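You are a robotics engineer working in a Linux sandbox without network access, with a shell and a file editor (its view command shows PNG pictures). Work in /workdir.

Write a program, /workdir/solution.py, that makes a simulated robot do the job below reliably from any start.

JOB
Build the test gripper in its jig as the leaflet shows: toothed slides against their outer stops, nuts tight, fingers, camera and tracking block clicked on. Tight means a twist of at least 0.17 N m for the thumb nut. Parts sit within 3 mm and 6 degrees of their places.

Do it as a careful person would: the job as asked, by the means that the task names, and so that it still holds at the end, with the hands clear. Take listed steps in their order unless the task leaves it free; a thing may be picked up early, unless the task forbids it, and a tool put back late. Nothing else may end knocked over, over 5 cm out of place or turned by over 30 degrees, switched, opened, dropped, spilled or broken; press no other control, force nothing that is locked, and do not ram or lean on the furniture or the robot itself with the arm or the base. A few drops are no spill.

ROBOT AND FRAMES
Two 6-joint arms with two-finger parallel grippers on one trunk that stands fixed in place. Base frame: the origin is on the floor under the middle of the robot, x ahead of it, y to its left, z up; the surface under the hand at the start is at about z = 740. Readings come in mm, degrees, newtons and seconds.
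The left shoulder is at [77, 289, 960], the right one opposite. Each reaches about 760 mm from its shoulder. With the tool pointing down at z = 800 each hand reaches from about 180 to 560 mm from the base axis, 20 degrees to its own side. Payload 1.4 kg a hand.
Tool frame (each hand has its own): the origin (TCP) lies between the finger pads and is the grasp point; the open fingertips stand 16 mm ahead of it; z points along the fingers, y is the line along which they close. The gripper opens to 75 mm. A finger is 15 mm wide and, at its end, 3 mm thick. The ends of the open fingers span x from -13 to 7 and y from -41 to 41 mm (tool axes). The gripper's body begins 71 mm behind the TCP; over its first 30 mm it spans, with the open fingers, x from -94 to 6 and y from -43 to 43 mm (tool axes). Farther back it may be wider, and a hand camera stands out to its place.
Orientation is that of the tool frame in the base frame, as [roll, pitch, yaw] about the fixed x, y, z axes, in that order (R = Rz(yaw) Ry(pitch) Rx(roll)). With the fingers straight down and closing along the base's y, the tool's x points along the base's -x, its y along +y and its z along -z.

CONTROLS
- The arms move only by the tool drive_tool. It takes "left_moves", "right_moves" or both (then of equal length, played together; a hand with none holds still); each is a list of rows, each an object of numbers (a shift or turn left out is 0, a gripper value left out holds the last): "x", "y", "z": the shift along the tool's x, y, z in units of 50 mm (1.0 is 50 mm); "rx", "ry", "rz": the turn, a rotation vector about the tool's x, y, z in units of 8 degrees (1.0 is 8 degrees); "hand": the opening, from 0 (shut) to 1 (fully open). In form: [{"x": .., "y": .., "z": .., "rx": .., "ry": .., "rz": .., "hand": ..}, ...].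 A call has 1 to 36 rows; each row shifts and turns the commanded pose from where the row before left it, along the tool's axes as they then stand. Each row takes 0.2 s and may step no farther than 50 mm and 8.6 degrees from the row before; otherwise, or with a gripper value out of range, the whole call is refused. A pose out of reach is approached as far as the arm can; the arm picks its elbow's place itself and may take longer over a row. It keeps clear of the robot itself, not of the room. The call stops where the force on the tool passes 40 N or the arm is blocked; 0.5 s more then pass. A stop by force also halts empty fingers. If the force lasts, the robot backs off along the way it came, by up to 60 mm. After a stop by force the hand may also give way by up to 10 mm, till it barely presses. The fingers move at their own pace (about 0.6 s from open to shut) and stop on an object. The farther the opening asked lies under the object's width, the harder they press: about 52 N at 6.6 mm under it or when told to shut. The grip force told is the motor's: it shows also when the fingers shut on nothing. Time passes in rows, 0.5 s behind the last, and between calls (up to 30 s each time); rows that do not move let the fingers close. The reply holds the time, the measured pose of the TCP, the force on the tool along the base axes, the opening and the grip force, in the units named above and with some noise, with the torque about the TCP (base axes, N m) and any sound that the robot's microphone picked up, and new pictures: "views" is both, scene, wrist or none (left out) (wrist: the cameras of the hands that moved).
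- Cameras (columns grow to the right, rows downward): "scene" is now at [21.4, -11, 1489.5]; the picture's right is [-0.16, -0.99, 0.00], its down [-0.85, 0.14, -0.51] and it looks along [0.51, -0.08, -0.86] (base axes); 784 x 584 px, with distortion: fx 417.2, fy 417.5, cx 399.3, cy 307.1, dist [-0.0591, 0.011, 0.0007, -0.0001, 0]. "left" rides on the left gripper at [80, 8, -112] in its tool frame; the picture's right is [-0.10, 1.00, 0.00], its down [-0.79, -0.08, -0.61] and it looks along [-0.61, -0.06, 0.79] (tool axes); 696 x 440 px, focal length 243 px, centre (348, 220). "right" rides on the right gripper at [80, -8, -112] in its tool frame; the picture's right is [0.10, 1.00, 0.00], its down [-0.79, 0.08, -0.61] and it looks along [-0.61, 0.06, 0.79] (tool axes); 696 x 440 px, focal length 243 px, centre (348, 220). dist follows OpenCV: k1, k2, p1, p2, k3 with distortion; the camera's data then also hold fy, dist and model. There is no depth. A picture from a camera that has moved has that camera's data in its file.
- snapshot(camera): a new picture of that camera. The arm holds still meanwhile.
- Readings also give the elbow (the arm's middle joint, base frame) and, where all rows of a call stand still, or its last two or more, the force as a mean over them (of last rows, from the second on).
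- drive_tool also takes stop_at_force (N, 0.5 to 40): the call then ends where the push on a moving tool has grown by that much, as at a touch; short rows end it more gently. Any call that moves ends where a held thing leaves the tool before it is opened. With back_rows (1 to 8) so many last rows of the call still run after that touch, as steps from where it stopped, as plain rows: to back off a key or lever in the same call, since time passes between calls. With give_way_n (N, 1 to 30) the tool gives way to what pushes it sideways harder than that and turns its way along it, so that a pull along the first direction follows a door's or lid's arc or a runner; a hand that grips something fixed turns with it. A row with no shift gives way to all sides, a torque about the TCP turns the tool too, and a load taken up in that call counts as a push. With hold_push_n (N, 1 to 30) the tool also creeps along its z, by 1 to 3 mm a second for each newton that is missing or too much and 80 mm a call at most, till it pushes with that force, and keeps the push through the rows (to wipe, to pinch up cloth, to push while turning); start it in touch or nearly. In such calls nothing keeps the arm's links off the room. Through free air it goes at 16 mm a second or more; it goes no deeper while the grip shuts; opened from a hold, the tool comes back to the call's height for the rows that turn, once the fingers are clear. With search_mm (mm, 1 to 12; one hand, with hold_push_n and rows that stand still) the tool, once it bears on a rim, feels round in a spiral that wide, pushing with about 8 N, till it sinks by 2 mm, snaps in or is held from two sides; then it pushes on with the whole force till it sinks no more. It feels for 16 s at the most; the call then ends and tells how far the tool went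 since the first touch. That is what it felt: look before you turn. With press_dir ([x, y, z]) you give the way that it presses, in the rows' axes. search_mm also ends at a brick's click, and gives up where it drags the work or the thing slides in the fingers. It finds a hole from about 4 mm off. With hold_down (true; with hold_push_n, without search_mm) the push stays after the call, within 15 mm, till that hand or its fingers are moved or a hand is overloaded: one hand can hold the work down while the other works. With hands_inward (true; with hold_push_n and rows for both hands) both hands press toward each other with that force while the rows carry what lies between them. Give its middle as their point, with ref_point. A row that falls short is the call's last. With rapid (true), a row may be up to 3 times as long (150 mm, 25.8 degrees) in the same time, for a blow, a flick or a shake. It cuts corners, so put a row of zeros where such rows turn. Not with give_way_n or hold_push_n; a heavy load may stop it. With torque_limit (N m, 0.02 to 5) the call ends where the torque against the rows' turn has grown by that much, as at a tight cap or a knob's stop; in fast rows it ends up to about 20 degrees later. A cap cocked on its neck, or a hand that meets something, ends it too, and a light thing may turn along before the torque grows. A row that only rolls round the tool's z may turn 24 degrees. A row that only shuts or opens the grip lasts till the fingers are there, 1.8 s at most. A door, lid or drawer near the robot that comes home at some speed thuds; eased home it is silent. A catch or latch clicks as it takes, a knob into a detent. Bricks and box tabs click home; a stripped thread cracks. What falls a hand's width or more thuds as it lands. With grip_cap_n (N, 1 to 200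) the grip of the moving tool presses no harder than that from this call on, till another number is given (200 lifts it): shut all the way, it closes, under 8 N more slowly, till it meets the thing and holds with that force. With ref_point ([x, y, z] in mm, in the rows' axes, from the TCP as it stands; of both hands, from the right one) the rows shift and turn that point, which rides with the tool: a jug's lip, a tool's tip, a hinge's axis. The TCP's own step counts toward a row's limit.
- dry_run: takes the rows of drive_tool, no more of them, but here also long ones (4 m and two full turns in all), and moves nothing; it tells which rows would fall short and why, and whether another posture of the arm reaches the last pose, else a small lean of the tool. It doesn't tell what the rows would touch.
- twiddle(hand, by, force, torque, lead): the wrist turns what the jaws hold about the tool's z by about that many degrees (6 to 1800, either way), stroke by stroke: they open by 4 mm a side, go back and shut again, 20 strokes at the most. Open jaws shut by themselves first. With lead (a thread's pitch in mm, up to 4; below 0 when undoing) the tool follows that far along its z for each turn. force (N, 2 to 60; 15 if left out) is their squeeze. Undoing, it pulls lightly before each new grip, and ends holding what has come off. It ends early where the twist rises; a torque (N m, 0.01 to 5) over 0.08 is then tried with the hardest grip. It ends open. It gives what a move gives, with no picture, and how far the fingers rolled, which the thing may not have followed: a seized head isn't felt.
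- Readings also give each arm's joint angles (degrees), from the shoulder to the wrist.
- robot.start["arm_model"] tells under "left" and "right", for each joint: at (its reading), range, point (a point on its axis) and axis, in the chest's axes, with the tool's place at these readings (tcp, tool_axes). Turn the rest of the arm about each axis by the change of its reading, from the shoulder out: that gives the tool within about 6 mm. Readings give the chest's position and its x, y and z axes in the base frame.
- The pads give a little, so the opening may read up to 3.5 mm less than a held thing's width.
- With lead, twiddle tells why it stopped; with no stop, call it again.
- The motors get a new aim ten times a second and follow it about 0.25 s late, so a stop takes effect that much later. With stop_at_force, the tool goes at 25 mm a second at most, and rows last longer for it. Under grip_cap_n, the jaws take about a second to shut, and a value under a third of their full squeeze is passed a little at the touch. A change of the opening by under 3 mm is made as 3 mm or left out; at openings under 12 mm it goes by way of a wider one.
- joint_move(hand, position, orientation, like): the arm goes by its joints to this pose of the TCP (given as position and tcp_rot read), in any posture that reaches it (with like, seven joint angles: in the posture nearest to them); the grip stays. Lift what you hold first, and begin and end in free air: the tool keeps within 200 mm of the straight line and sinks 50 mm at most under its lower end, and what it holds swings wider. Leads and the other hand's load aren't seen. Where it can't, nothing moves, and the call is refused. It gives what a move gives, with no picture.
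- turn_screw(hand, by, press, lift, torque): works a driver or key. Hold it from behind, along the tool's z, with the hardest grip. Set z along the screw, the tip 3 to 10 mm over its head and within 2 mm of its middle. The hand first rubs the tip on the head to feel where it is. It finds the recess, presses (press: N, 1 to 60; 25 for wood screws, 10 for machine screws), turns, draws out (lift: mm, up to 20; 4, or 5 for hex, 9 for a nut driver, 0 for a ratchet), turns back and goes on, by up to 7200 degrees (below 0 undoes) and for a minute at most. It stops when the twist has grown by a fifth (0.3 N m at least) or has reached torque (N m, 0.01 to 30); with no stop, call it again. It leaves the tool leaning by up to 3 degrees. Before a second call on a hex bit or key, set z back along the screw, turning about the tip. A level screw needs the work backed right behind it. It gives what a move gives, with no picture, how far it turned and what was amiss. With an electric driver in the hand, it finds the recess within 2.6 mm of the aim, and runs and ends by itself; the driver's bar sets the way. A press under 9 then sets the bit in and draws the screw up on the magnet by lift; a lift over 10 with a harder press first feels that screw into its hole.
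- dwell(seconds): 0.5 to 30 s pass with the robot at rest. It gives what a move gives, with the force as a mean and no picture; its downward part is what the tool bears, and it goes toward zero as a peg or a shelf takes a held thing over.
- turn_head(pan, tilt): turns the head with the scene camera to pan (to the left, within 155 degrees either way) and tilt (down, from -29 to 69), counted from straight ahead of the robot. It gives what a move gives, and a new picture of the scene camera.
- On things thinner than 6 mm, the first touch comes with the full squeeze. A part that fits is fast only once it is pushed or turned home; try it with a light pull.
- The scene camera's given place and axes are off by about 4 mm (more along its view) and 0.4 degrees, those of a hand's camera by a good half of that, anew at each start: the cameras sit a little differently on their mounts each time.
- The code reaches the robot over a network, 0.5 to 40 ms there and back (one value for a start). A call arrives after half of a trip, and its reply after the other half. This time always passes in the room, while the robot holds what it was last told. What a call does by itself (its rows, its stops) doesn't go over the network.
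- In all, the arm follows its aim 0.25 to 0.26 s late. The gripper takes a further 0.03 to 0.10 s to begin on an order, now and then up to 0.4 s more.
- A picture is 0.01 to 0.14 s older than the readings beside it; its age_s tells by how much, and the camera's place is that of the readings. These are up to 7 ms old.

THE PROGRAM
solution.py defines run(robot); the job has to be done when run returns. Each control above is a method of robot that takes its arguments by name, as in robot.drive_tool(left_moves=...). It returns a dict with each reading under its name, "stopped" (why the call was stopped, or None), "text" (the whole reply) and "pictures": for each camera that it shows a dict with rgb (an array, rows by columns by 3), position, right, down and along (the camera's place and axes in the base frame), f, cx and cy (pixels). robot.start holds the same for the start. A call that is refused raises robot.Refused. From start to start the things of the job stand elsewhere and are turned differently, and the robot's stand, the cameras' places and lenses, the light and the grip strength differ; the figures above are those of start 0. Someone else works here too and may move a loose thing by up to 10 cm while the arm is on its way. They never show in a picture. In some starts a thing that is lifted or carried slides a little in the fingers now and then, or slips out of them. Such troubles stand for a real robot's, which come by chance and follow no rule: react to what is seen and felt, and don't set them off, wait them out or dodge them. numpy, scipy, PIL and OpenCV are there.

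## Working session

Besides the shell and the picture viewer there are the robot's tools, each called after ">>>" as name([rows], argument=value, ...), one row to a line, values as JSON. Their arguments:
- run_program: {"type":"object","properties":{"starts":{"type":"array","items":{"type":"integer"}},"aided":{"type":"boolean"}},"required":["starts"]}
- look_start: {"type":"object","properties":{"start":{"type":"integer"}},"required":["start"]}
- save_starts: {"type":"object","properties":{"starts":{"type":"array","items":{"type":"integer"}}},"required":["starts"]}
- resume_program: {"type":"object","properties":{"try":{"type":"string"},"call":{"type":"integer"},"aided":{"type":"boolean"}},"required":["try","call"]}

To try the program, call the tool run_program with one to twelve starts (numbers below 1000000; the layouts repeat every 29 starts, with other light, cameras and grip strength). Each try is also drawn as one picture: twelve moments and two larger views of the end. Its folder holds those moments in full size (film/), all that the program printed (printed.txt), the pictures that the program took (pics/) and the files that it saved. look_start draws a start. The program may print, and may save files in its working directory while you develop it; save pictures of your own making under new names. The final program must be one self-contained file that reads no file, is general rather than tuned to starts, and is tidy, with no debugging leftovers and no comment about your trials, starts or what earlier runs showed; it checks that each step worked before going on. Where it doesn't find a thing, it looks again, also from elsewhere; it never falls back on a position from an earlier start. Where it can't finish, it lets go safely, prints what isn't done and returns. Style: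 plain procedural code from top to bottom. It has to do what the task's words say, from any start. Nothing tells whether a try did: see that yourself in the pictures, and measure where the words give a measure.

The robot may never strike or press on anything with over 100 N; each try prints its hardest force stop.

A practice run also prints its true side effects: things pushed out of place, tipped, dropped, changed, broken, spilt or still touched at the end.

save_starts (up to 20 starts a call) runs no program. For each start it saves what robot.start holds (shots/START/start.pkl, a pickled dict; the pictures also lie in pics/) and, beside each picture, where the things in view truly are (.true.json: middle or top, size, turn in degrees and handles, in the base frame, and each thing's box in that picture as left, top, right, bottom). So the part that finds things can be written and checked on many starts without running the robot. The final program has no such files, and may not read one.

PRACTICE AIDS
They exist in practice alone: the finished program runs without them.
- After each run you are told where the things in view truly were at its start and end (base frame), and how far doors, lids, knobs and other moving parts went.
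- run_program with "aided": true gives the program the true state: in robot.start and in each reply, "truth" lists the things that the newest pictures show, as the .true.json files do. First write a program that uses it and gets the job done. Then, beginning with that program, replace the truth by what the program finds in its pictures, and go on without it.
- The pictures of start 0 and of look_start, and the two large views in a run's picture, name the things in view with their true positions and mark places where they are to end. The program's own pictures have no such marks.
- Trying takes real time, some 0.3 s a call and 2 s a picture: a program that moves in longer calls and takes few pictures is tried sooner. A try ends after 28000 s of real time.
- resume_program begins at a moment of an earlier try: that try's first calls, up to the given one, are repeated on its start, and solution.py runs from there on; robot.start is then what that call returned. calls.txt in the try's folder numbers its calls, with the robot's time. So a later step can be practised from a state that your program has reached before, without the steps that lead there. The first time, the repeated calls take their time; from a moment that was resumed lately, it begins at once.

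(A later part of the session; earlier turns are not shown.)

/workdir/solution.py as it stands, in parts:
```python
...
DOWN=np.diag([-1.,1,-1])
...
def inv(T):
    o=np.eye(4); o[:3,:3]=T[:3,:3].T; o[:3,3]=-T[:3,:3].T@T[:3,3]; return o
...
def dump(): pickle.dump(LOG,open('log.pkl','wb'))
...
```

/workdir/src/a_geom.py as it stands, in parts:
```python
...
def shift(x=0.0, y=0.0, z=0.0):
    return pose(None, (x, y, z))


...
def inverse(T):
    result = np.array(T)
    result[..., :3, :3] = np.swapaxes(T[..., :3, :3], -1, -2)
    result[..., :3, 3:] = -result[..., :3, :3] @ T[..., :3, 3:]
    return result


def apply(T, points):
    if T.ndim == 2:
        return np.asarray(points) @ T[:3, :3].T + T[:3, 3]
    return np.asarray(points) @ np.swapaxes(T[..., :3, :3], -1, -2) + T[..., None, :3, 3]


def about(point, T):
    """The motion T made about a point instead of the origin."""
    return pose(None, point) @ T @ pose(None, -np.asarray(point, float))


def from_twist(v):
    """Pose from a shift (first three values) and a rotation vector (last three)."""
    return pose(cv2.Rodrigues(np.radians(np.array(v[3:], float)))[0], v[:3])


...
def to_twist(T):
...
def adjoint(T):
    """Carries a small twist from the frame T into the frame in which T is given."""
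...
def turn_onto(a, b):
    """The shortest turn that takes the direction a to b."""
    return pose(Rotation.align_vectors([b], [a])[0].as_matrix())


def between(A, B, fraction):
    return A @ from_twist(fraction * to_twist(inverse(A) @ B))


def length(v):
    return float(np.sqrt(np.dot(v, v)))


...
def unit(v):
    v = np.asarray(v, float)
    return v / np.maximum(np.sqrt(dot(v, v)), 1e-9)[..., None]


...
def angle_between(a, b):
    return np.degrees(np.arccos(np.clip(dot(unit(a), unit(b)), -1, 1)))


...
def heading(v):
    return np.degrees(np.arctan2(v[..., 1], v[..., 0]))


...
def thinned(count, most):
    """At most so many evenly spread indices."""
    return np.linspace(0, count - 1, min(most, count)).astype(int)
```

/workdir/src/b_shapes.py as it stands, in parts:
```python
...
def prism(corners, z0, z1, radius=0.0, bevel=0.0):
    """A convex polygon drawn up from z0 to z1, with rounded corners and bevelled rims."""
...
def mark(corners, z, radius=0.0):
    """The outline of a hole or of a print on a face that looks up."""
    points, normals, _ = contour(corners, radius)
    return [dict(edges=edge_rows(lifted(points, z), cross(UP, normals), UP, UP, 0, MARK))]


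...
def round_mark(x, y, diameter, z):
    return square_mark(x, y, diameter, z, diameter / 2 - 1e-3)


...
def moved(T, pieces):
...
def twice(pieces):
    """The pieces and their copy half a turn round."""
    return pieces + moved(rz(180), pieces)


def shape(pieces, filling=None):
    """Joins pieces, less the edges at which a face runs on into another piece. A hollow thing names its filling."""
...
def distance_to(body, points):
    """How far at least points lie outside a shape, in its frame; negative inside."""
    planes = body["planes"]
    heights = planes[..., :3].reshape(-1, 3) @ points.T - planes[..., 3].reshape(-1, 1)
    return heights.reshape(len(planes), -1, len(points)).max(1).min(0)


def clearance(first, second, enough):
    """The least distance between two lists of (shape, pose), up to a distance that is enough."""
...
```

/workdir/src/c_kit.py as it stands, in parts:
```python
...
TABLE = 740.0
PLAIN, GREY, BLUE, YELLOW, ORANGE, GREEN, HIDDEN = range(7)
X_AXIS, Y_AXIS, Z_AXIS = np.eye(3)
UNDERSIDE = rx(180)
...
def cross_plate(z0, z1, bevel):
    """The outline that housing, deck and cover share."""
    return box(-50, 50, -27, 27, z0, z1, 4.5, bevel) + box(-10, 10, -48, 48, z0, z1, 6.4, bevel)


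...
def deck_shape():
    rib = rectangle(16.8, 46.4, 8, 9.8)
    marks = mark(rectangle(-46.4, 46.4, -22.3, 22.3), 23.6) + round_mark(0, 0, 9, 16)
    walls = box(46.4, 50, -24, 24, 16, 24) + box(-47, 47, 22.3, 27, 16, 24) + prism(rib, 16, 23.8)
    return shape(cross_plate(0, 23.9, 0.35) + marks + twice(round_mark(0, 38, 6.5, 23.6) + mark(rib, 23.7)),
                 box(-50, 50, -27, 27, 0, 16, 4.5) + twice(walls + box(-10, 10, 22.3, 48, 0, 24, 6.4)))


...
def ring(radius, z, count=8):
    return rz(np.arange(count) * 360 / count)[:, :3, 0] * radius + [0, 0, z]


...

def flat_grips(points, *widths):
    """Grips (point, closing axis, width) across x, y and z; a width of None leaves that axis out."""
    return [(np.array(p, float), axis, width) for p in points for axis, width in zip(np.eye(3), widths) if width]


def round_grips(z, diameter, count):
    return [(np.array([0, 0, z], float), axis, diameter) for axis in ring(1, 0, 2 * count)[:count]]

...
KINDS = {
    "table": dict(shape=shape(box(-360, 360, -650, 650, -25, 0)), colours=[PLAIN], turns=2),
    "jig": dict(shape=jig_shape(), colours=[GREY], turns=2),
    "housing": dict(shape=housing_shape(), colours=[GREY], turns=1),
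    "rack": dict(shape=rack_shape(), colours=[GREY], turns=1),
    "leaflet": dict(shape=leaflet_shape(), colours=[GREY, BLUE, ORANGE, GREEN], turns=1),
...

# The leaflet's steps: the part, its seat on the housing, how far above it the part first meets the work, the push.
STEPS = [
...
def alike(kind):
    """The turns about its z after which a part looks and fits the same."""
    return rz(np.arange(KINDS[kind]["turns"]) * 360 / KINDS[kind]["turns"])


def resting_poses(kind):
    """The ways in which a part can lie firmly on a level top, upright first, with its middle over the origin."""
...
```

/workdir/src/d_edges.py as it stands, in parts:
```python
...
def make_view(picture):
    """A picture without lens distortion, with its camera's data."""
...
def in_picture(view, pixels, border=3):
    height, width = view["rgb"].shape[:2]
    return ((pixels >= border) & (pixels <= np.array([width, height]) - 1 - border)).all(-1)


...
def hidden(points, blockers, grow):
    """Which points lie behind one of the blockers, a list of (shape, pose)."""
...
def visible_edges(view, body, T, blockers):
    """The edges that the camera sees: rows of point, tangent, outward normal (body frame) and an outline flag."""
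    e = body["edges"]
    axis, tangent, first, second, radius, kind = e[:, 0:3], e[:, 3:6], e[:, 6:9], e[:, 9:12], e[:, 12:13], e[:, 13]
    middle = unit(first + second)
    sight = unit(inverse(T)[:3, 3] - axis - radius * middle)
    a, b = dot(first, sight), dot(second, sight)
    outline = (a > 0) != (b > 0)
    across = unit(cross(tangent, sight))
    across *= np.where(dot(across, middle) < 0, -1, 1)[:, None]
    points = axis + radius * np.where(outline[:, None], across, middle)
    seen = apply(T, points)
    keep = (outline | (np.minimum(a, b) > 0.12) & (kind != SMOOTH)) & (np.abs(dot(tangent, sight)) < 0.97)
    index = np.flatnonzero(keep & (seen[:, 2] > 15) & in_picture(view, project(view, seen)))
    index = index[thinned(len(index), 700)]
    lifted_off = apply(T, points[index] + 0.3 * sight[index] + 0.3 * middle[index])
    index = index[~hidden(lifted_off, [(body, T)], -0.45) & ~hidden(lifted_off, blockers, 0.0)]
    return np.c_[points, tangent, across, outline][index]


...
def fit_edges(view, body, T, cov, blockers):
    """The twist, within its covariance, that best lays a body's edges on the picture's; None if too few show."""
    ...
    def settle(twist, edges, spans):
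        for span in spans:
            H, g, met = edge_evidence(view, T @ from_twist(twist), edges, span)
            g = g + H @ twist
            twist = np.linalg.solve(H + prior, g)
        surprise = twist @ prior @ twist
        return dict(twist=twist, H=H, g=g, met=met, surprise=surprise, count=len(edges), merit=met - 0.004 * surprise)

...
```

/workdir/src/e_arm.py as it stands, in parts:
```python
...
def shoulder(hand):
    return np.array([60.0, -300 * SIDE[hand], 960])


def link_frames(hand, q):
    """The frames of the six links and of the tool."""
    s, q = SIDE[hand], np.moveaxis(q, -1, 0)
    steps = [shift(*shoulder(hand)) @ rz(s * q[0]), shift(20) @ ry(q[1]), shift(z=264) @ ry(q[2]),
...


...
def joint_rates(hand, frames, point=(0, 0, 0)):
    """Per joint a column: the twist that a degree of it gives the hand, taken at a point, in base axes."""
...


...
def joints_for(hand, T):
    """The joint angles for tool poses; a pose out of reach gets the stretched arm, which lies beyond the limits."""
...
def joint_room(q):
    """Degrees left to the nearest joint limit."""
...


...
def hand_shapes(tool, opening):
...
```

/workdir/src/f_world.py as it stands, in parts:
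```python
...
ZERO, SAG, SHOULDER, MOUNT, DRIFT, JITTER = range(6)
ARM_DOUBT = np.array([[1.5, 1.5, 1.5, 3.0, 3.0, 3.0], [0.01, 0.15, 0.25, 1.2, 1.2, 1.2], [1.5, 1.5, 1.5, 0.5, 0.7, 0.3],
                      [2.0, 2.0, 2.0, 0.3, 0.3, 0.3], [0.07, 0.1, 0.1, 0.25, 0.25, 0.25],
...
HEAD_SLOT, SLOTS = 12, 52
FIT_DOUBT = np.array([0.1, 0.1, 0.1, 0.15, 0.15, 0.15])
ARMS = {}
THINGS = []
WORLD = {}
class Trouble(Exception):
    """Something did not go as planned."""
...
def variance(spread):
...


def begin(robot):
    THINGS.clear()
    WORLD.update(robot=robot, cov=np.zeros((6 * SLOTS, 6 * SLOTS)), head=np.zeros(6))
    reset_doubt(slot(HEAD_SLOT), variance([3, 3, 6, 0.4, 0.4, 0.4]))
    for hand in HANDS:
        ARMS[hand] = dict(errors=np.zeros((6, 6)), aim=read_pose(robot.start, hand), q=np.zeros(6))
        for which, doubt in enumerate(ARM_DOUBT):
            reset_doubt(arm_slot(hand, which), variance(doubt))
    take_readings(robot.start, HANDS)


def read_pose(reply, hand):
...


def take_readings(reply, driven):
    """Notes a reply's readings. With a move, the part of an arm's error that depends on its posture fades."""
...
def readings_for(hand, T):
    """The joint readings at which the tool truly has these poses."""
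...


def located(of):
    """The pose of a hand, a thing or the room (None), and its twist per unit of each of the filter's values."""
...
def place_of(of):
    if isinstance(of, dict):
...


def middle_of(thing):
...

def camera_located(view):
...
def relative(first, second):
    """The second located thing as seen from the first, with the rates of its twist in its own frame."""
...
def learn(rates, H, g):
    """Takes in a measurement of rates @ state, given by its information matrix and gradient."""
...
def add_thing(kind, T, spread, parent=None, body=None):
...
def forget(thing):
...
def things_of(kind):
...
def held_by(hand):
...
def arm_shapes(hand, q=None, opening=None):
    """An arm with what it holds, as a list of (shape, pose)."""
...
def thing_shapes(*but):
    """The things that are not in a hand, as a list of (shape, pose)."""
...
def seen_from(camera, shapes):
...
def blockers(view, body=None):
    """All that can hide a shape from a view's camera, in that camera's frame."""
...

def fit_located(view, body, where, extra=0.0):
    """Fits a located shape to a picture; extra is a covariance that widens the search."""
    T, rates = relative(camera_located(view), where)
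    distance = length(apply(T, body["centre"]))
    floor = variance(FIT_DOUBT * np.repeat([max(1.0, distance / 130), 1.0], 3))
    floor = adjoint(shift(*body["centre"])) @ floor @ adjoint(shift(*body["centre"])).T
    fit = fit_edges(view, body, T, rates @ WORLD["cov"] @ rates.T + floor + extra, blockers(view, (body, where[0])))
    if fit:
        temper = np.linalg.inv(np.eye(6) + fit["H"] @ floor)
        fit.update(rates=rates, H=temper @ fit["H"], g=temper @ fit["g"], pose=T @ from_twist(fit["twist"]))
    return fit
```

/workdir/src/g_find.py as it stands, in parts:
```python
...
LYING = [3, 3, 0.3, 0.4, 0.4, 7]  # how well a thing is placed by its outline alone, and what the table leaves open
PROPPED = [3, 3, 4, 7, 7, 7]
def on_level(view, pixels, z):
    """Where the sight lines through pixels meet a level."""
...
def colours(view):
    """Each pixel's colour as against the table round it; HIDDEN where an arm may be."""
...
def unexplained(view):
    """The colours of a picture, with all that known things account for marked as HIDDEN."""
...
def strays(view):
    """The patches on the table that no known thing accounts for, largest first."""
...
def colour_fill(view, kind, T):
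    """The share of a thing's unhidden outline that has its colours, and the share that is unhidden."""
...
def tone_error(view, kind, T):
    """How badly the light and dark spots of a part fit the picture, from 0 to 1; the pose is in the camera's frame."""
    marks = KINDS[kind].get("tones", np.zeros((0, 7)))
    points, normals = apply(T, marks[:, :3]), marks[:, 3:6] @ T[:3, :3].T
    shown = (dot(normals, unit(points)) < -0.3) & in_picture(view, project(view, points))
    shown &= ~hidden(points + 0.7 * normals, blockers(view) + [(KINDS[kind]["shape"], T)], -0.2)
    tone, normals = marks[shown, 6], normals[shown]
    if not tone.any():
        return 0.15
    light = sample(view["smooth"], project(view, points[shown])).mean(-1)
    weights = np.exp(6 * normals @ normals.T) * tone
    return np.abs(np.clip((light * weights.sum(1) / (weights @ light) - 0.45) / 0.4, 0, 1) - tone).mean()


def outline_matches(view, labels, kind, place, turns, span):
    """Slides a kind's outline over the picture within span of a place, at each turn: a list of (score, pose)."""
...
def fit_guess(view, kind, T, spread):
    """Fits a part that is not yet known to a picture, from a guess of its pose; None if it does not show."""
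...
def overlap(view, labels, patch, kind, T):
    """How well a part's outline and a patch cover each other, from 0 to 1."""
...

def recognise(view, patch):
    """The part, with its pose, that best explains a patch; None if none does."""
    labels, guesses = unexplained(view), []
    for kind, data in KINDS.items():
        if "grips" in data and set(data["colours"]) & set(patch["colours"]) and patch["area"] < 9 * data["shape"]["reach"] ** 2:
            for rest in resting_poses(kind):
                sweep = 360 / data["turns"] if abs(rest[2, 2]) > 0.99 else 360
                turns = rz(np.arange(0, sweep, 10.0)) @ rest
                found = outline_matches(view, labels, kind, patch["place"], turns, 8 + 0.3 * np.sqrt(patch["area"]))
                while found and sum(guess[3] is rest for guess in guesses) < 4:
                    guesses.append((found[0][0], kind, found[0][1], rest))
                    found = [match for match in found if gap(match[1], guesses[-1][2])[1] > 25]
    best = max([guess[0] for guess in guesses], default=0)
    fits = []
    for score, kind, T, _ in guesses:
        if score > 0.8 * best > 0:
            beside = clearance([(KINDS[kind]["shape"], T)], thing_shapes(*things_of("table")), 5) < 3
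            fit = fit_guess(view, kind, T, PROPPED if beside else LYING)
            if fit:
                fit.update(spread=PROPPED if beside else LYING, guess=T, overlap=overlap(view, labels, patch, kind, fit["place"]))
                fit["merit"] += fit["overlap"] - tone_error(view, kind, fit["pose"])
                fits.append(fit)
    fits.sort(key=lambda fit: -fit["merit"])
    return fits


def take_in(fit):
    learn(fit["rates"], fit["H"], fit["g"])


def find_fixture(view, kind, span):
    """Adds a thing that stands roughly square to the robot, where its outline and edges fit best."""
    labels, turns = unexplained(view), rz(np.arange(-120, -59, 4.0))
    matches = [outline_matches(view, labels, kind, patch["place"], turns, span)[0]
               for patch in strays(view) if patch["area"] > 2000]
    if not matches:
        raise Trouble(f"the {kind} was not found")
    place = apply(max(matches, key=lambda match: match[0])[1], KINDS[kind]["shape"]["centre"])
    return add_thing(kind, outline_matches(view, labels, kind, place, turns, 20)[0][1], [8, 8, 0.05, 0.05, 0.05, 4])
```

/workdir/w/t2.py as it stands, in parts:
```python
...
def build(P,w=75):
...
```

View /workdir/w/a.png

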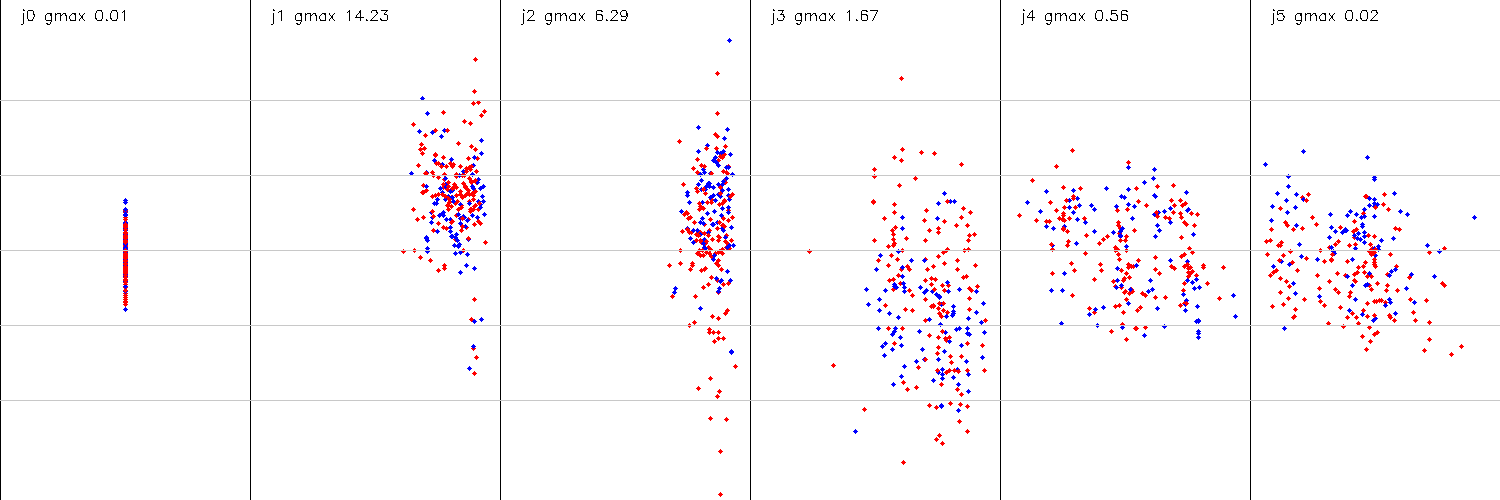

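```bash
cd /workdir
python3 - <<'E'
s=open('/workdir/src/f_world.py').read()
s=s.replace("[1.5, 1.5, 1.5, 0.5, 0.7, 0.3]","[2.5, 2.5, 2.0, 0.5, 0.8, 0.3]")
s=s.replace('''    WORLD.update(robot=robot, cov=np.zeros((6 * SLOTS, 6 * SLOTS)), head=np.zeros(6))''','''    WORLD.update(robot=robot, cov=np.zeros((6 * SLOTS, 6 * SLOTS)), head=np.zeros(6), clutter=[], examined=[])''')
a=s.index('def fit_located')
s=s[:a]+'''def fit_located(view, body, where, extra=0.0):
    """Fits a located shape to a picture; extra is a covariance that widens the search."""
    T, rates = relative(camera_located(view), where)
    far = max(1.0, length(apply(T, body["centre"])) / 130)
    A = adjoint(shift(*body["centre"]))
    floor = A @ variance(FIT_DOUBT * np.repeat([far ** 1.5, far], 3)) @ A.T
    fit = fit_edges(view, body, T, rates @ WORLD["cov"] @ rates.T + floor + extra, blockers(view, (body, where[0])))
    if fit:
        fit.update(rates=rates, floor=floor, pose=T @ from_twist(fit["twist"]))
    return fit


def take_in(fit):
    temper = np.linalg.inv(np.eye(6) + fit["H"] @ fit["floor"])
    learn(fit["rates"], temper @ fit["H"], temper @ fit["g"])


'''
open('/workdir/src/f_world.py','w').write(s)

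s=open('/workdir/src/d_edges.py').read()
s=s.replace('''    index = index[thinned(len(index), 700)]
''','')
s=s.replace("count=len(edges), merit","length=(1 + edges[:, 9]).sum(),\n                    merit")
s=s.replace("return dict(twist=twist, H=H, g=g, met=met, surprise=surprise, length","return dict(twist=twist, H=H, g=g, met=met, surprise=surprise, length")
open('/workdir/src/d_edges.py','w').write(s)

s=open('/workdir/src/c_kit.py').read()
s=s.replace('''    return shape(cross_plate(0, 23.9, 0.35) + marks + twice(round_mark(0, 38, 6.5, 23.6) + mark(rib, 23.7)),''','''    holes = round_mark(0, 38, 6.5, 23.6) + moved(UNDERSIDE, round_mark(0, 38, 6.5, -0.3))
    return shape(cross_plate(0, 23.9, 0.35) + marks + twice(holes + mark(rib, 23.7)),''')
s=s.replace('''# The leaflet's steps''','''CARD_IN_RACK = shift(-55.3, 0, 5)

# The leaflet's steps''')
open('/workdir/src/c_kit.py','w').write(s)

s=open('/workdir/src/g_find.py').read()
a=s.index('def recognise'); b=s.index('def find_fixture')
s=s[:a]+'''def guesses_for(view, labels, patch):
    """The kinds and poses whose outlines fit a patch about equally well."""
    guesses = []
    for kind, data in KINDS.items():
        if "grips" in data and set(data["colours"]) & set(patch["colours"]):
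            for rest in resting_poses(kind):
                turns = rz(np.arange(0, 360 / data["turns"] if abs(rest[2, 2]) > 0.99 else 360, 10.0)) @ rest
                found = outline_matches(view, labels, kind, patch["place"], turns, 8 + 0.3 * np.sqrt(patch["area"]))
                for _ in range(4):
                    guesses += [(score, kind, T) for score, T in found[:1]]
                    found = [(score, T) for score, T in found if gap(T, guesses[-1][2])[1] > 25]
    best = max([score for score, _, _ in guesses], default=0)
    return [(kind, T) for score, kind, T in guesses if score > 0.8 * best > 0]


def recognise(view, patch):
    """Adds the part that best explains a patch to the known things; None if no part does."""
    labels, fits = unexplained(view), []
    for kind, T in guesses_for(view, labels, patch):
        beside = clearance([(KINDS[kind]["shape"], T)], thing_shapes(*things_of("table")), 5) < 3
        spread = PROPPED if beside else LYING
        fit = fit_guess(view, kind, T, spread)
        if fit:
            fit.update(spread=spread, overlap=overlap(view, labels, patch, kind, fit["place"]))
            fit["merit"] += fit["overlap"] - 1.5 * tone_error(view, kind, fit["pose"]) + 0.03 * (T[2, 2] > 0.99)
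            fits.append(fit)
    longest = max([fit["length"] for fit in fits], default=0)
    best = max(fits, key=lambda fit: fit["merit"] - (fit["met"] - 0.3) * (1 - fit["length"] / longest) / 2, default=None)
    if best and best["overlap"] > 0.6 and best["met"] > 0.5 and best["merit"] > 1.1:
        thing = add_thing(best["kind"], best["place"], np.multiply(best["spread"], [3, 3, 1, 1, 1, 2]))
        if best["spread"] is LYING:
            lay_flat(thing)
        return thing
    return None


def lay_flat(thing):
    """Sets a part's pose level on the table, in the way of lying that it is nearest to."""
    T, body = thing["pose"], thing["shape"]
    ups = np.array([rest[2] for rest in resting_poses(thing["kind"])])[:, :3] @ alike(thing["kind"])[:, :3, :3]
    up = max(ups.reshape(-1, 3) @ T[:3, :3].T, key=lambda up: up[2])
    T = about(apply(T, body["centre"]), turn_onto(up, UP)) @ T
    thing["pose"] = shift(z=TABLE - apply(T, body["hull"])[:, 2].min()) @ T


'''+s[b:]
s=s.replace('''def take_in(fit):
    learn(fit["rates"], fit["H"], fit["g"])


''','')
s=s.replace("    if not tone.any():\n        return 0.15","    if not tone.any():\n        return 0.1")
open('/workdir/src/g_find.py','w').write(s)
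E
cat > src/h_move.py <<'E'
# ---------------------------------------------------------------------------
# Moving an arm; paths are lists of joint readings
# ---------------------------------------------------------------------------

TRAVEL, CARRY, NEAR, CREEP = 40.0, 30.0, 10.0, 3.0  # millimetres a row
ROW_UNITS = np.array([50, 50, 50, 8, 8, 8])
ARM_TO_ARM = 25.0  # kept between the arms on top of any other margin


def call(control, driven=(), **arguments):
    reply = getattr(WORLD["robot"], control)(**arguments)
    if "left_position" in reply:
        take_readings(reply, driven)
    return reply


def aimed_at(hand):
    return joints_for(hand, ARMS[hand]["aim"])


def in_steps(hand, start, end, pace):
    """The joint angles on from start to end, in steps of at most pace millimetres and a like turn."""
    tools = link_frames(hand, np.linspace(start, end, 7))[6]
    distance, angle = 6 * np.max([gap(a, b) for a, b in zip(tools, tools[1:])], 0)
    return np.linspace(start, end, 2 + int(max(distance / pace, angle / min(7.5, pace / 4))))[1:]


def drive(hand, path, pace, opening=None, **options):
    """Leads the arm's aim along a path and lets the arm settle; the reply tells whether it was stopped."""
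    arm, joints, rows = ARMS[hand], [aimed_at(hand)], []
    for q in path:
        joints += list(in_steps(hand, joints[-1], np.clip(q, JOINT_LOW + 0.3, JOINT_HIGH - 0.3), pace))
    aims = [arm["aim"]] + list(link_frames(hand, np.array(joints[1:] + joints[-1:]))[6])
    for a, b in zip(aims, aims[1:]):
        rows.append(dict(zip(("x", "y", "z", "rx", "ry", "rz"), (to_twist(inverse(a) @ b) / ROW_UNITS).tolist())))
    if opening is not None:
        rows[0]["hand"] = float(np.clip(opening / WIDE_OPEN, 0, 1))
    for first in range(0, len(rows), 36):
        reply = call("drive_tool", [hand], **{hand + "_moves": rows[first:first + 36]}, **options)
        arm["aim"] = aims[min(first + 36, len(rows))]
        if reply["stopped"] or "out of reach" in reply["text"]:
            arm["aim"] = read_pose(reply, hand)
            reply["stopped"] = reply["stopped"] or "it fell short"
            break
    return reply


def move(hand, path, pace, opening=None):
    """A drive that is to meet nothing."""
    stopped = drive(hand, path, pace, opening)["stopped"]
    if stopped:
        raise Trouble(f"the {hand} arm was stopped: {stopped}")


def set_jaws(hand, opening, **options):
    row = dict(hand=float(np.clip(opening / WIDE_OPEN, 0, 1)))
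    return call("drive_tool", **{hand + "_moves": [row, {}, {}]}, **options)


def straight(hand, start, end):
    """The path on which the tool goes straight from one true pose to another."""
    count = 2 + int(gap(start, end)[0] / 12)
    return readings_for(hand, np.array([between(start, end, f) for f in np.linspace(0, 1, count)[1:]]))


def surroundings(hand, *but):
    return thing_shapes(*but) + WORLD["clutter"], arm_shapes(OTHER[hand])


def room_at(hand, q, around, opening, enough):
    """How far the arm, with what it holds, is from all round it at these readings."""
    shapes = arm_shapes(hand, q, opening)
    return min(clearance(shapes, around[0], enough), clearance(shapes, around[1], enough + ARM_TO_ARM) - ARM_TO_ARM)


def is_free(hand, path, around, opening, margins):
    """Whether a path keeps its margins, which hold at its start and its end and widen away from them."""
    spacing = 6.0
    steps = np.vstack([in_steps(hand, a, b, spacing) for a, b in zip(path, path[1:])])
    i = 0
    while i < len(steps):
        needed = min(25.0, margins[0] + 0.3 * spacing * i, margins[1] + 0.3 * spacing * (len(steps) - 1 - i))
        room = room_at(hand, steps[i], around, opening, 90.0)
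        if room < needed:
            return False
        i += 1 + int((room - 0.7 * needed) / (1.5 * spacing))
    return True


def raised(hand, q, height):
    """Readings near q at which the tool is higher by so much."""
    for _ in range(3):
        rates = joint_rates(hand, link_frames(hand, q), link_frames(hand, q)[6][:3, 3]) * [[1], [1], [1], [1], [1], [1]]
        q = q + rates.T @ np.linalg.solve(rates @ rates.T + 0.5 * np.eye(6), [0, 0, height / 3, 0, 0, 0])
    return np.clip(q, JOINT_LOW + 2, JOINT_HIGH - 5)


def parked(hand):
    return joints_for(hand, shift(230, -500 * SIDE[hand], 1010) @ rz(-45 * SIDE[hand]) @ DOWN)


def free_path(hand, goal, opening):
    """A path to the goal that keeps clear of everything; None if there is none."""
    start, around = ARMS[hand]["q"], surroundings(hand)
    margins = [min(20.0, room_at(hand, q, around, opening, 30.0)) - 3 for q in (start, goal)]
    heights = [(0, 0), (40, 40), (80, 80), (30, 130), (130, 30), (140, 140)]
    for middle in ([], [raised(hand, (start + goal) / 2, 160)], [parked(hand)]):
        for first, last in heights:
            path = [raised(hand, start, first)] * (first > 0) + middle + [raised(hand, goal, last)] * (last > 0) + [goal]
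            if is_free(hand, [start] + path, around, opening, margins):
                return path
    return None


def travel(hand, goal, opening=None):
    """Takes the arm to these readings round all that is known."""
    if np.abs(goal - ARMS[hand]["q"]).max() > 1.5 or opening is not None:
        path = free_path(hand, goal, max(ARMS[hand]["opening"], opening or 0))
        if path is None:
            raise Trouble(f"the {hand} arm found no free way")
        move(hand, path, CARRY if held_by(hand) else TRAVEL, opening)


def park(hand):
    travel(hand, parked(hand))


E
cat > src/i_look.py <<'E'
# ---------------------------------------------------------------------------
# Looking: choosing where a hand camera goes, and keeping the list of things up to date
# ---------------------------------------------------------------------------

HAND_CORNERS = np.vstack([apply(T, body["hull"]) for body, T in hand_shapes(np.eye(4), WIDE_OPEN)])
HAND_CORNERS = HAND_CORNERS[ConvexHull(HAND_CORNERS).vertices]
SIGHT_TURNS = np.array([rz(azimuth) @ ry(90 + slope) @ rz(roll) for azimuth in range(0, 360, 15)
                        for slope in (12, 24, 38, 52, 66, 80) for roll in range(0, 360, 20)])


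def snapshot(camera):
    return dict(make_view(call("snapshot", camera=camera)["pictures"][camera]), camera=camera)


def is_loose(thing):
    return "grips" in KINDS[thing["kind"]] and thing["parent"] is None


def measure(view, thing):
    """Takes in where a picture shows a thing. Returns True if it is there, False if not, None if it can't be told."""
    fit = fit_located(view, thing["shape"], located(thing))
    if not fit:
        return None
    if fit["met"] > 0.45 and fit["surprise"] < 35:
        take_in(fit)
        return True
    fill, shown = colour_fill(view, thing["kind"], place_of(thing))
    return False if shown > 0.5 and (fit["met"] < 0.33 or fill < 0.25) else None


def look(camera):
    """A new picture, in which the known things are measured. Loose parts that are plainly gone are forgotten."""
    view = snapshot(camera)
    back = inverse(camera_located(view)[0])
    for thing in sorted(THINGS, key=lambda thing: (thing["kind"] != "housing", -thing["shape"]["reach"])):
        seen = apply(back, middle_of(thing))
        near = camera == "scene" or length(seen) < 250 + 2 * thing["shape"]["reach"]
        thing["seen"] = None
        if near and seen[2] > 0 and thing["kind"] not in ("table", "leaflet"):
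            thing["seen"] = measure(view, thing)
            if thing["seen"] is False and is_loose(thing):
                forget(thing)
    return view


def go_and_look(hand, target, cost, distances=(130, 165, 200, 240, 290)):
    """Looks at a point from the free viewpoint of least cost(sight directions, distances, joint readings)."""
    mount = CAMERA_MOUNT[hand] @ from_twist(ARMS[hand]["errors"][MOUNT])
    eyes = np.vstack([shift(*target) @ SIGHT_TURNS @ shift(z=-distance) for distance in distances])
    eyes, tools = np.vstack([eyes, eyes]), np.vstack([eyes @ rx(-aside) @ inverse(mount) for aside in (14, 27)])
    q = joints_for(hand, tools) - ARMS[hand]["errors"][ZERO]
    usable = np.flatnonzero(joint_room(q) > 6)
    usable = usable[apply(tools[usable], HAND_CORNERS)[..., 2].min(1) > TABLE + 35]
    eyes, tools, q = eyes[usable], tools[usable], q[usable]
    costs = cost(eyes[:, :3, 2], np.linalg.norm(eyes[:, :3, 3] - target, axis=1), q)
    around, tries = surroundings(hand), 0
    for i in np.argsort(costs + 0.05 * np.abs(q - ARMS[hand]["q"]).max(1))[:600]:
        reading = readings_for(hand, tools[i])
        short_of_it = np.array([[0, 0, length(eyes[i][:3, 3] - target) - 30]])
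        if (joint_room(reading) > 3 and room_at(hand, reading, around, None, 25.0) > 20
                and not hidden(short_of_it, seen_from(eyes[i], thing_shapes() + around[1]), 4.0)[0]):
            path, tries = free_path(hand, reading, None), tries + 1
            if path:
                move(hand, path, TRAVEL)
                return look(hand)
            if tries > 5:
                break
    raise Trouble(f"the {hand} camera found no place to look from")


def sight_cost(azimuth, slope, distance=150):
    """Prefers to look along an azimuth, sloping down so far, from about a distance."""
    way = (rz(azimuth) @ ry(slope))[:3, 0]
    return lambda sights, distances, q: angle_between(sights, way) + 0.2 * np.abs(distances - distance)


def hand_for(point):
    return "left" if point[1] > 0 else "right"


def bearing(hand, point):
    return heading(point - shoulder(hand))


def find_workplace():
    """Finds the table, the leaflet, the jig with the housing, and the rack in the head camera's picture."""
    view = snapshot("scene")
    THINGS.clear()

    def settle(thing):
        fit = fit_located(view, thing["shape"], located(thing))
        if not fit or fit["met"] < 0.3:
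            raise Trouble(f"the {thing['kind']} was not found")
        thing["pose"] = thing["pose"] @ from_twist(fit["twist"])

    settle(add_thing("table", shift(630, 0, TABLE), [25, 60, 0.01, 0.01, 0.01, 0.7]))
    settle(find_fixture(view, "leaflet", 130))
    jig = find_fixture(view, "jig", 30)
    WORLD["housing"] = add_thing("housing", np.eye(4), [0.5, 0.5, 0.1, 0.1, 0.1, 0.5], jig)
    for thing in (WORLD["housing"], jig, find_fixture(view, "rack", 30)):
        if not measure(view, thing):
            raise Trouble(f"the {thing['kind']} was not found")
    note_clutter(view)


def measure_mount(view):
    """Takes in where a hand camera sits, from the open jaws in its picture."""
    T, rates = relative(camera_located(view), located(view["camera"]))
    fit = fit_edges(view, OPEN_JAWS, T, rates @ WORLD["cov"] @ rates.T, [])
    if not fit or fit["met"] < 0.5:
        return False
    take_in(dict(fit, rates=rates, floor=variance([0.2, 0.2, 0.4, 0.3, 0.3, 0.3])))
    return True


def calibrate(hand):
    """Learns an arm's reading errors by looking at the housing from postures that differ widely."""
    target, postures, mounted = middle_of(WORLD["housing"]), [], measure_mount(snapshot(hand))

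    def cost(sights, distances, q):
        novelty = np.min([np.linalg.norm(q - other, axis=1) for other in postures], 0) if postures else 0
        return angle_between(sights, -UP) * (0.2 if postures else 1) - novelty + 3 * np.maximum(20 - joint_room(q), 0)

    for attempt in range(12):
        view = go_and_look(hand, target, cost, (170, 210) if postures else (260 + 10 * attempt,))
        mounted = mounted or measure_mount(view)
        if WORLD["housing"]["seen"]:
            postures.append(ARMS[hand]["q"])
        if len(postures) == 6 and mounted:
            return park(hand)
    raise Trouble(f"the {hand} camera does not see the housing where it should be")


def note_clutter(view):
    """Keeps the arms off whatever stands on the table and is not known."""
    patches, WORLD["clutter"] = strays(view), []
    for patch in patches:
        feet = np.vstack([on_level(view, patch["pixels"], TABLE + z)[:, :2] for z in (8, 0.3 * np.sqrt(patch["area"]))])
        corners = cv2.boxPoints(cv2.minAreaRect(feet.astype(np.float32))).astype(float)
        height = min(75.0, 20 + 1.2 * np.sqrt(patch["area"]))
        body = shape(prism(corners[ConvexHull(corners).vertices] - patch["place"][:2], 0, height))
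        WORLD["clutter"].append((body, shift(*patch["place"][:2], TABLE)))
    return patches


def identify(view, places):
    """Recognises the patches that a hand camera sees whole and from near, close to one of the places."""
    eye = camera_located(view)[0][:3, 3]
    covered = cv2.dilate((colours(view) == HIDDEN).astype(np.uint8), np.ones((3, 3), np.uint8))
    tried = []
    while True:
        patch = next((patch for patch in strays(view) if patch["area"] > 200 and length(patch["place"] - eye) < 300
                      and any(length(patch["place"] - place) < 45 for place in places)
                      and all(length(patch["place"] - place) > 3 for place in tried)
                      and in_picture(view, patch["pixels"], 2).all()
                      and covered[patch["pixels"][:, 1], patch["pixels"][:, 0]].mean() < 0.02), None)
        if patch is None:
            return
        tried.append(patch["place"])
        thing = recognise(view, patch)
        if thing and not measure(view, thing):
            forget(thing)


def examine(place, attempt):
    """Looks at a place from above, from another side with each attempt."""
    hand = hand_for(place)
    park(OTHER[hand])
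    return go_and_look(hand, place, sight_cost(bearing(hand, place) + (0, 60, -60)[attempt % 3], 62, 190))


def take_stock():
    """Compares the head camera's picture with what is known, and has a close look at all that is new."""
    for hand in HANDS:
        park(hand)
    scene = look("scene")
    while True:
        places = [patch["place"] for patch in note_clutter(scene)]
        looks = [sum(length(place - other) < 20 for other in WORLD["examined"]) for place in places]
        if min(looks, default=2) >= 2:
            return
        count, place = min(zip(looks, places), key=lambda pair: (pair[0] >= 2, hand_for(pair[1]), pair[0], pair[1][1]))
        WORLD["examined"].append(place)
        identify(examine(place, count), places)


def find_card():
    """The card stands in the rack, where the head camera can't tell it from its holder."""
    card = add_thing("card", place_of(things_of("rack")[0]) @ CARD_IN_RACK, [1.5, 1.5, 0.7, 3, 3, 2])
    place, hand = middle_of(card), hand_for(middle_of(card))
    park(OTHER[hand])
    for turn in (-40, 40, 0):
        go_and_look(hand, place, sight_cost(turn, 45))
        if card["seen"] is not None:
            return
    forget(card)


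E
cat > src/j_plan.py <<'E'
# ---------------------------------------------------------------------------
# Planning grasps: which hand takes a part how, and where it is set down to be taken anew
# ---------------------------------------------------------------------------

PAD_DEPTHS = {4.0: 0.0, 8.0: 1.0, 11.0: 4.0}  # how far toward the fingertips the grip point lies, and what that costs
STANDOFF, LIFT = 40.0, 30.0
REGRASP_COST = 25.0


def grasps(kind):
    """All ways to hold a part: the tool's poses in its frame, with grip frames, widths and costs."""
    if "grasps" not in KINDS[kind]:
        rows = [(shift(*point) @ turn_onto(Y_AXIS, axis) @ rz(flip) @ ry(angle), depth, width, cost + PAD_DEPTHS[depth])
                for point, axis, width, cost in KINDS[kind]["grips"] for flip in (0, 180)
                for angle in range(0, 360, 10) for depth in PAD_DEPTHS]
        grips, depths, widths, costs = (np.array(column) for column in zip(*rows))
        tools = grips @ np.array([shift(1.5, 0, -depth) for depth in depths])
        KINDS[kind]["grasps"] = dict(tools=tools, grips=grips, widths=widths, costs=costs, fits={})
    return KINDS[kind]["grasps"]


def grasp_fits(kind, i):
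    """Whether the hand can close on the part without meeting it anywhere else."""
    data = grasps(kind)
    if i not in data["fits"]:
        part = [(KINDS[kind]["shape"], np.eye(4))]
        data["fits"][i] = all(clearance(hand_shapes(data["tools"][i], data["widths"][i] + spare), part, 1.0) > 0.3
                              for spare in (2, 12))
    return data["fits"][i]


def standoff(tool):
    return shift(*STANDOFF * unit(UP - tool[:3, 2])) @ tool


def stance_costs(hand, kind, T, rise):
    """What each grasp costs with the part at a pose, from which it has to rise; infinite where the arm can't."""
    data = grasps(kind)
    tools, costs = T @ data["tools"], np.full(len(data["tools"]), np.inf)
    i = np.flatnonzero(tools[:, 2, 2] < 0.02)
    i = i[joint_room(joints_for(hand, tools[i])) > -8]
    i = i[apply(tools[i], HAND_CORNERS * [1, 0.5, 1])[..., 2].min(1) > TABLE + 0.5]
    room = np.minimum(*(joint_room(readings_for(hand, shift(z=z) @ tools[i])) for z in (0, rise)))
    lean = angle_between(tools[i, :3, 2], -UP)
    costs[i] = np.where(room > 3, (lean / 22) ** 2 + (np.maximum(16 - room, 0) / 4) ** 2, np.inf)
    return costs


def stance_opening(hand, kind, i, T, rise, around):
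    """How wide the jaws may open with the part at a pose; None if the hand has no room there or on its way."""
    data, body = grasps(kind), KINDS[kind]["shape"]
    tool, width = T @ data["tools"][i], data["widths"][i]
    poses = [tool, between(tool, standoff(tool), 0.4), shift(z=rise / 2) @ tool, standoff(tool)]
    readings = readings_for(hand, np.array(poses))
    if joint_room(readings).min() < 2:
        return None
    for spare in (18, 12, 7):
        opening = min(width + spare, WIDE_OPEN)
        if (all(clearance(arm_shapes(hand, q, opening)[-7:], around, margin) >= margin
                for q, margin in zip(readings, (1.5, 2.5, 2.5, 6)))
                and all(clearance(hand_shapes(U, opening), [(body, T)], 1.0) > 0.8 for U in poses[1::2])):
            return opening
    return None


def free_spots(thing, count):
    """Clear places on the table to set a part down, one each near a few points that the hands reach well."""
    table = things_of("table")[0]
    grid = np.array([[x, y, TABLE + 8] for x in np.arange(table["pose"][0, 3] - 300, 520, 15)
                     for y in np.arange(-420, 421, 15.0)])
    room = np.min([distance_to(body, apply(inverse(T), grid))
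                   for body, T in thing_shapes(thing, table) + WORLD["clutter"]], 0) - thing["shape"]["reach"]
    costs = [np.where(room > 8, np.linalg.norm(grid[:, :2] - wish, axis=1) - 4 * np.minimum(room, 55), np.inf)
             for wish in ((370, 0), (390, -280), (390, 280))[:count]]
    return [grid[cost.argmin(), :2] for cost in costs if np.isfinite(cost.min())]


def cheapest_chain(costs, goals, usable):
    """The cheapest list of (hold, from, to) from place 0 to one of the goals. costs[place, hold] gets struck out
    where usable(place, hold) says no."""
    while True:
        left, levels = np.where(goals, 0, np.inf), []
        for _ in range(4 if len(costs) > 1 + goals.sum() else 1):
            onward = costs + left[:, None]
            through = costs + onward.min(0) + REGRASP_COST
            levels.append((through.argmin(1), onward.argmin(0)))
            left = np.where(goals, 0, through.min(1))
        if not np.isfinite(left[0]):
            return None
        chain, place = [], 0
        for holds, places in levels[::-1]:
            if not goals[place]:
                chain.append((holds[place], place, places[holds[place]]))
                place = chain[-1][2]
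        failed = next(((place, hold) for hold, *ends in chain for place in ends if not usable(place, hold)), None)
        if failed is None:
            return chain
        costs[failed] = np.inf


def plan_grasp(thing, seats, rise, shunned):
    """The next carry on a part's way to one of its seats, keeping off the grasps that have failed."""
    kind, data = thing["kind"], grasps(thing["kind"])
    count, around = len(data["tools"]), thing_shapes(thing) + WORLD["clutter"]
    basic = data["costs"].copy()
    for tool in shunned:
        basic += 15 * (angle_between(data["tools"][:, :3, 1:3].swapaxes(1, 2), tool[:3, 1:3].T).max(1) < 25)
    for regrasping in (False, True):
        places = [(place_of(thing), LIFT)] + [(seat, rise) for seat in seats]
        for spot in free_spots(thing, 3) if regrasping else []:
            places += [(shift(*spot, TABLE) @ rz(yaw) @ rest, LIFT) for rest in steady_poses(kind) for yaw in range(0, 360, 30)]
        goals = np.array([0 < i <= len(seats) for i in range(len(places))])
        costs = np.array([np.concatenate([stance_costs(hand, kind, *place) + basic / 2 for hand in HANDS])
                          for place in places], np.float32)
        costs[goals] *= 2
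        openings = {}

        def usable(place, hold):
            hand, i = HANDS[hold // count], hold % count
            if not grasp_fits(kind, i):
                costs[:, i::count] = np.inf
                return False
            if (place, hold) not in openings:
                openings[place, hold] = stance_opening(hand, kind, i, *places[place], around)
            return openings[place, hold] is not None

        chain = cheapest_chain(costs, goals, usable)
        if chain:
            hold, _, end = chain[0]
            i = hold % count
            return dict(hand=HANDS[hold // count], tool=data["tools"][i], grip=data["grips"][i], width=data["widths"][i],
                        opening=openings[0, hold], release=openings[end, hold], to=places[end][0],
                        seat=end - 1 if goals[end] else None, chain=len(chain), cost=costs[0, hold] + costs[end, hold])
    raise Trouble(f"no way was found to grasp the {kind}")


def steady_poses(kind):
    """The ways of lying that rest on a flat face."""
    return [rest for rest in resting_poses(kind) if np.abs(rest[2, :3]).max() > 0.999]


E
python3 - <<'E'
s=open('/workdir/src/c_kit.py').read()
s=s.replace('''def flat_grips(points, *widths):
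    """Grips (point, closing axis, width) across x, y and z; a width of None leaves that axis out."""
    return [(np.array(p, float), axis, width) for p in points for axis, width in zip(np.eye(3), widths) if width]


def round_grips(z, diameter, count):
    return [(np.array([0, 0, z], float), axis, diameter) for axis in ring(1, 0, 2 * count)[:count]]''','''def flat_grips(points, *widths, cost=0):
    """Grips (point, closing axis, width, cost) across x, y and z; a width of None leaves that axis out."""
    return [(point, axis, width, cost) for point in points for axis, width in zip(np.eye(3), widths) if width]


def round_grips(z, diameter, count, cost=0):
    return [((0, 0, z), axis, diameter, cost) for axis in ring(1, 0, 2 * count)[:count]]''')
open('/workdir/src/c_kit.py','w').write(s)
E
cat > src/zz_dev.py <<'E'
# ======== development harness (not part of the final program) ========
import pickle, time, os, sys, traceback
np.set_printoptions(suppress=True,precision=2,linewidth=200,legacy='1.25')
DEV=dict(n=0,out=None,views=0,log=[],t0=time.time(),time=0,keep=False)
def say(*a):
    if DEV['out'] is None: DEV['out']=open('out.txt','w')
    print(f"[{DEV['n']} t{DEV['time']:.0f} r{time.time()-DEV['t0']:.0f}]",*a,file=DEV['out'],flush=True)
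_call=call
def call(control,driven=(),**k):
    r=_call(control,driven,**k); DEV['n']+=1; DEV['time']=r.get('time',DEV['time'])
    if r.get('truth') is not None: DEV['truth']=r['truth']
    extra=[l for l in r['text'].split('\n') if l and not l.startswith(('time','left_','right_','chest','head pan'))]
    if control!='snapshot' and (extra or r['stopped']): say('  TEXT',r['stopped'],extra)
    DEV['last']=r
    return r
def state():
    return dict(ARMS=ARMS,THINGS=[{k:v for k,v in t.items()} for t in THINGS] and THINGS,WORLD={k:v for k,v in WORLD.items() if k!='robot'},n=DEV['n'])
class _P(pickle.Pickler):
    def persistent_id(s,o):
        if isinstance(o,dict) and 'probes' in o:
            return next((k for k in KINDS if KINDS[k]['shape'] is o),None)
class _U(pickle.Unpickler):
    def persistent_load(s,k): return KINDS[k]['shape']
def checkpoint(name,**extra):
    _P(open(f'ck_{name}.pkl','wb')).dump(dict(state(),**extra)); say('CHECKPOINT',name,'call',DEV['n'])
def restore(robot,path):
    d=_U(open(path,'rb')).load(); ARMS.clear(); ARMS.update(d['ARMS']); THINGS[:]=d['THINGS']; WORLD.clear(); WORLD.update(d['WORLD'],robot=robot); DEV['n']=d['n']; return d
_look=look
def look(camera):
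    before=list(THINGS); v=_look(camera)
    gone=[t['kind'] for t in before if not any(t is u for u in THINGS)]
    say('  look',camera,' '.join(DEV.pop('ms',[])),('GONE '+str(gone)) if gone else '')
    DEV['views']+=1
    S=blockers(v); names=[next((k for k in KINDS if KINDS[k]['shape'] is b),None) for b,T in S]
    pickle.dump(dict(camera=camera,C=camera_located(v)[0],told=v['told'],f=v['f'],centre=v['centre'],things=[(n,T) for n,(b,T) in zip(names,S) if n],
        hands={h:(place_of(h),ARMS[h]['opening']) for h in HANDS},png=cv2.imencode('.jpg',v['rgb'],[1,96,cv2.IMWRITE_JPEG_SAMPLING_FACTOR,0x111111])[1]),open(f"v{DEV['n']:04d}.pkl",'wb'))
    return v
_fit_located=fit_located
def fit_located(*a,**k):
    f=_fit_located(*a,**k); DEV['fit']=f; return f
_measure=measure
def measure(view,thing,*a,**k):
    r=_measure(view,thing,*a,**k); f=DEV['fit']
    if f and (view['camera']!='scene' or not r): DEV.setdefault('ms',[]).append(f"{thing['kind'][:4]}{'' if r else '?' if r is None else '!'}{f['met']*100:.0f}"+(f"/{f['surprise']:.0f}" if f['surprise']>9 else ''))
    return r
_recognise=recognise
def recognise(view,patch):
    t0=time.time(); t=_recognise(view,patch)
    say('  recognise',patch['place'].round(),round(patch['area']),patch['colours'],'->',t and (t['kind'],t['pose'][2,:3].round(2)),round(time.time()-t0,1)); return t
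def report():
    for h in HANDS: say(h,'\n',ARMS[h]['errors'][:4])
    for t in THINGS: say(t['kind'],middle_of(t).round(1),round(heading(place_of(t)[:3,0]),1),place_of(t)[2,:3])
E
cat > build.sh <<'E'
#!/bin/bash
# usage: build.sh [experiment.py]  -> solution.py (dev build when an experiment is given)
cd /workdir
if [ -n "$1" ]; then cat src/[a-z]_*.py src/zz_dev.py "$1" > solution.py; else cat src/[a-z]_*.py > solution.py; fi
python3 -m py_compile solution.py && wc -l solution.py
E
chmod +x build.sh; mkdir -p x
cat > x/1.py <<'E'
def run(robot):
    begin(robot)
    try:
        for h in HANDS: move(h,[raised(h,ARMS[h]['q'],40),parked(h)],TRAVEL)
        call('turn_head',pan=0,tilt=57)
        find_workplace()
        for h in HANDS: calibrate(h)
        take_stock()
        find_card()
        park('right')
        checkpoint('stock')
        report()
    except Exception: say(traceback.format_exc())
E
./build.sh x/1.py; grep -n "room_at(hand, reading, around, None" solution.py | head -2
```

```text
1837 solution.py
1493:        if (joint_room(reading) > 3 and room_at(hand, reading, around, None, 25.0) > 20
```

>>> run_program(starts=[1])

```text
start 1: the program ran to its end; ended at 150 s after 61 calls; force stops 0; side effects: none; picture: runs/011_start1/film.png
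truly, at the start (base frame, mm): servo motor middle [469.0, 337.0, 766.0], turned 31.0 degrees; driver card middle [565.0, -164.0, 762.0], turned -90.0 degrees; guide deck middle [630.0, 305.0, 752.0], turned -179.0 degrees; brass pinion middle [438.0, 280.0, 749.0], turned -162.0 degrees; toothed slide middle [308.0, -115.0, 753.0], turned 87.0 degrees; toothed slide middle [389.0, -154.0, 753.0], turned -72.0 degrees; slotted cover middle [636.0, 80.0, 748.0], turned 60.0 degrees; rubber fingertip middle [327.0, -257.0, 749.0], turned 153.0 degrees; rubber fingertip middle [436.0, -248.0, 749.0], turned 61.0 degrees; thumb nut middle [325.0, 151.0, 748.0], turned 24.0 degrees; gripper finger middle [656.0, -189.0, 748.0], turned -105.0 degrees; thumb nut middle [297.0, -32.0, 748.0], turned 36.0 degrees; gripper finger middle [603.0, -277.0, 751.0], turned 89.0 degrees; wrist camera middle [495.0, -158.0, 752.0], turned 62.0 degrees; tracking block middle [439.0, 457.0, 752.0], turned -127.0 degrees; gripper housing middle [495.0, 30.0, 779.0], turned -90.0 degrees
truly, at the end (base frame, mm): servo motor middle [469.0, 337.0, 766.0], turned 31.0 degrees; driver card middle [565.0, -164.0, 762.0], turned -90.0 degrees; guide deck middle [630.0, 305.0, 752.0], turned -179.0 degrees; brass pinion middle [438.0, 280.0, 749.0], turned -162.0 degrees; toothed slide middle [308.0, -115.0, 753.0], turned 87.0 degrees; toothed slide middle [389.0, -154.0, 753.0], turned -72.0 degrees; slotted cover middle [636.0, 80.0, 748.0], turned 60.0 degrees; rubber fingertip middle [327.0, -257.0, 749.0], turned 153.0 degrees; rubber fingertip middle [436.0, -248.0, 749.0], turned 61.0 degrees; thumb nut middle [325.0, 151.0, 748.0], turned 24.0 degrees; gripper finger middle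 [656.0, -189.0, 748.0], turned -105.0 degrees; thumb nut middle [297.0, -32.0, 748.0], turned 36.0 degrees; gripper finger middle [603.0, -277.0, 751.0], turned 89.0 degrees; wrist camera middle [495.0, -158.0, 752.0], turned 62.0 degrees; tracking block middle [439.0, 457.0, 752.0], turned -127.0 degrees; tennis ball middle [547.0, 480.0, 777.0], turned -121.0 degrees
```

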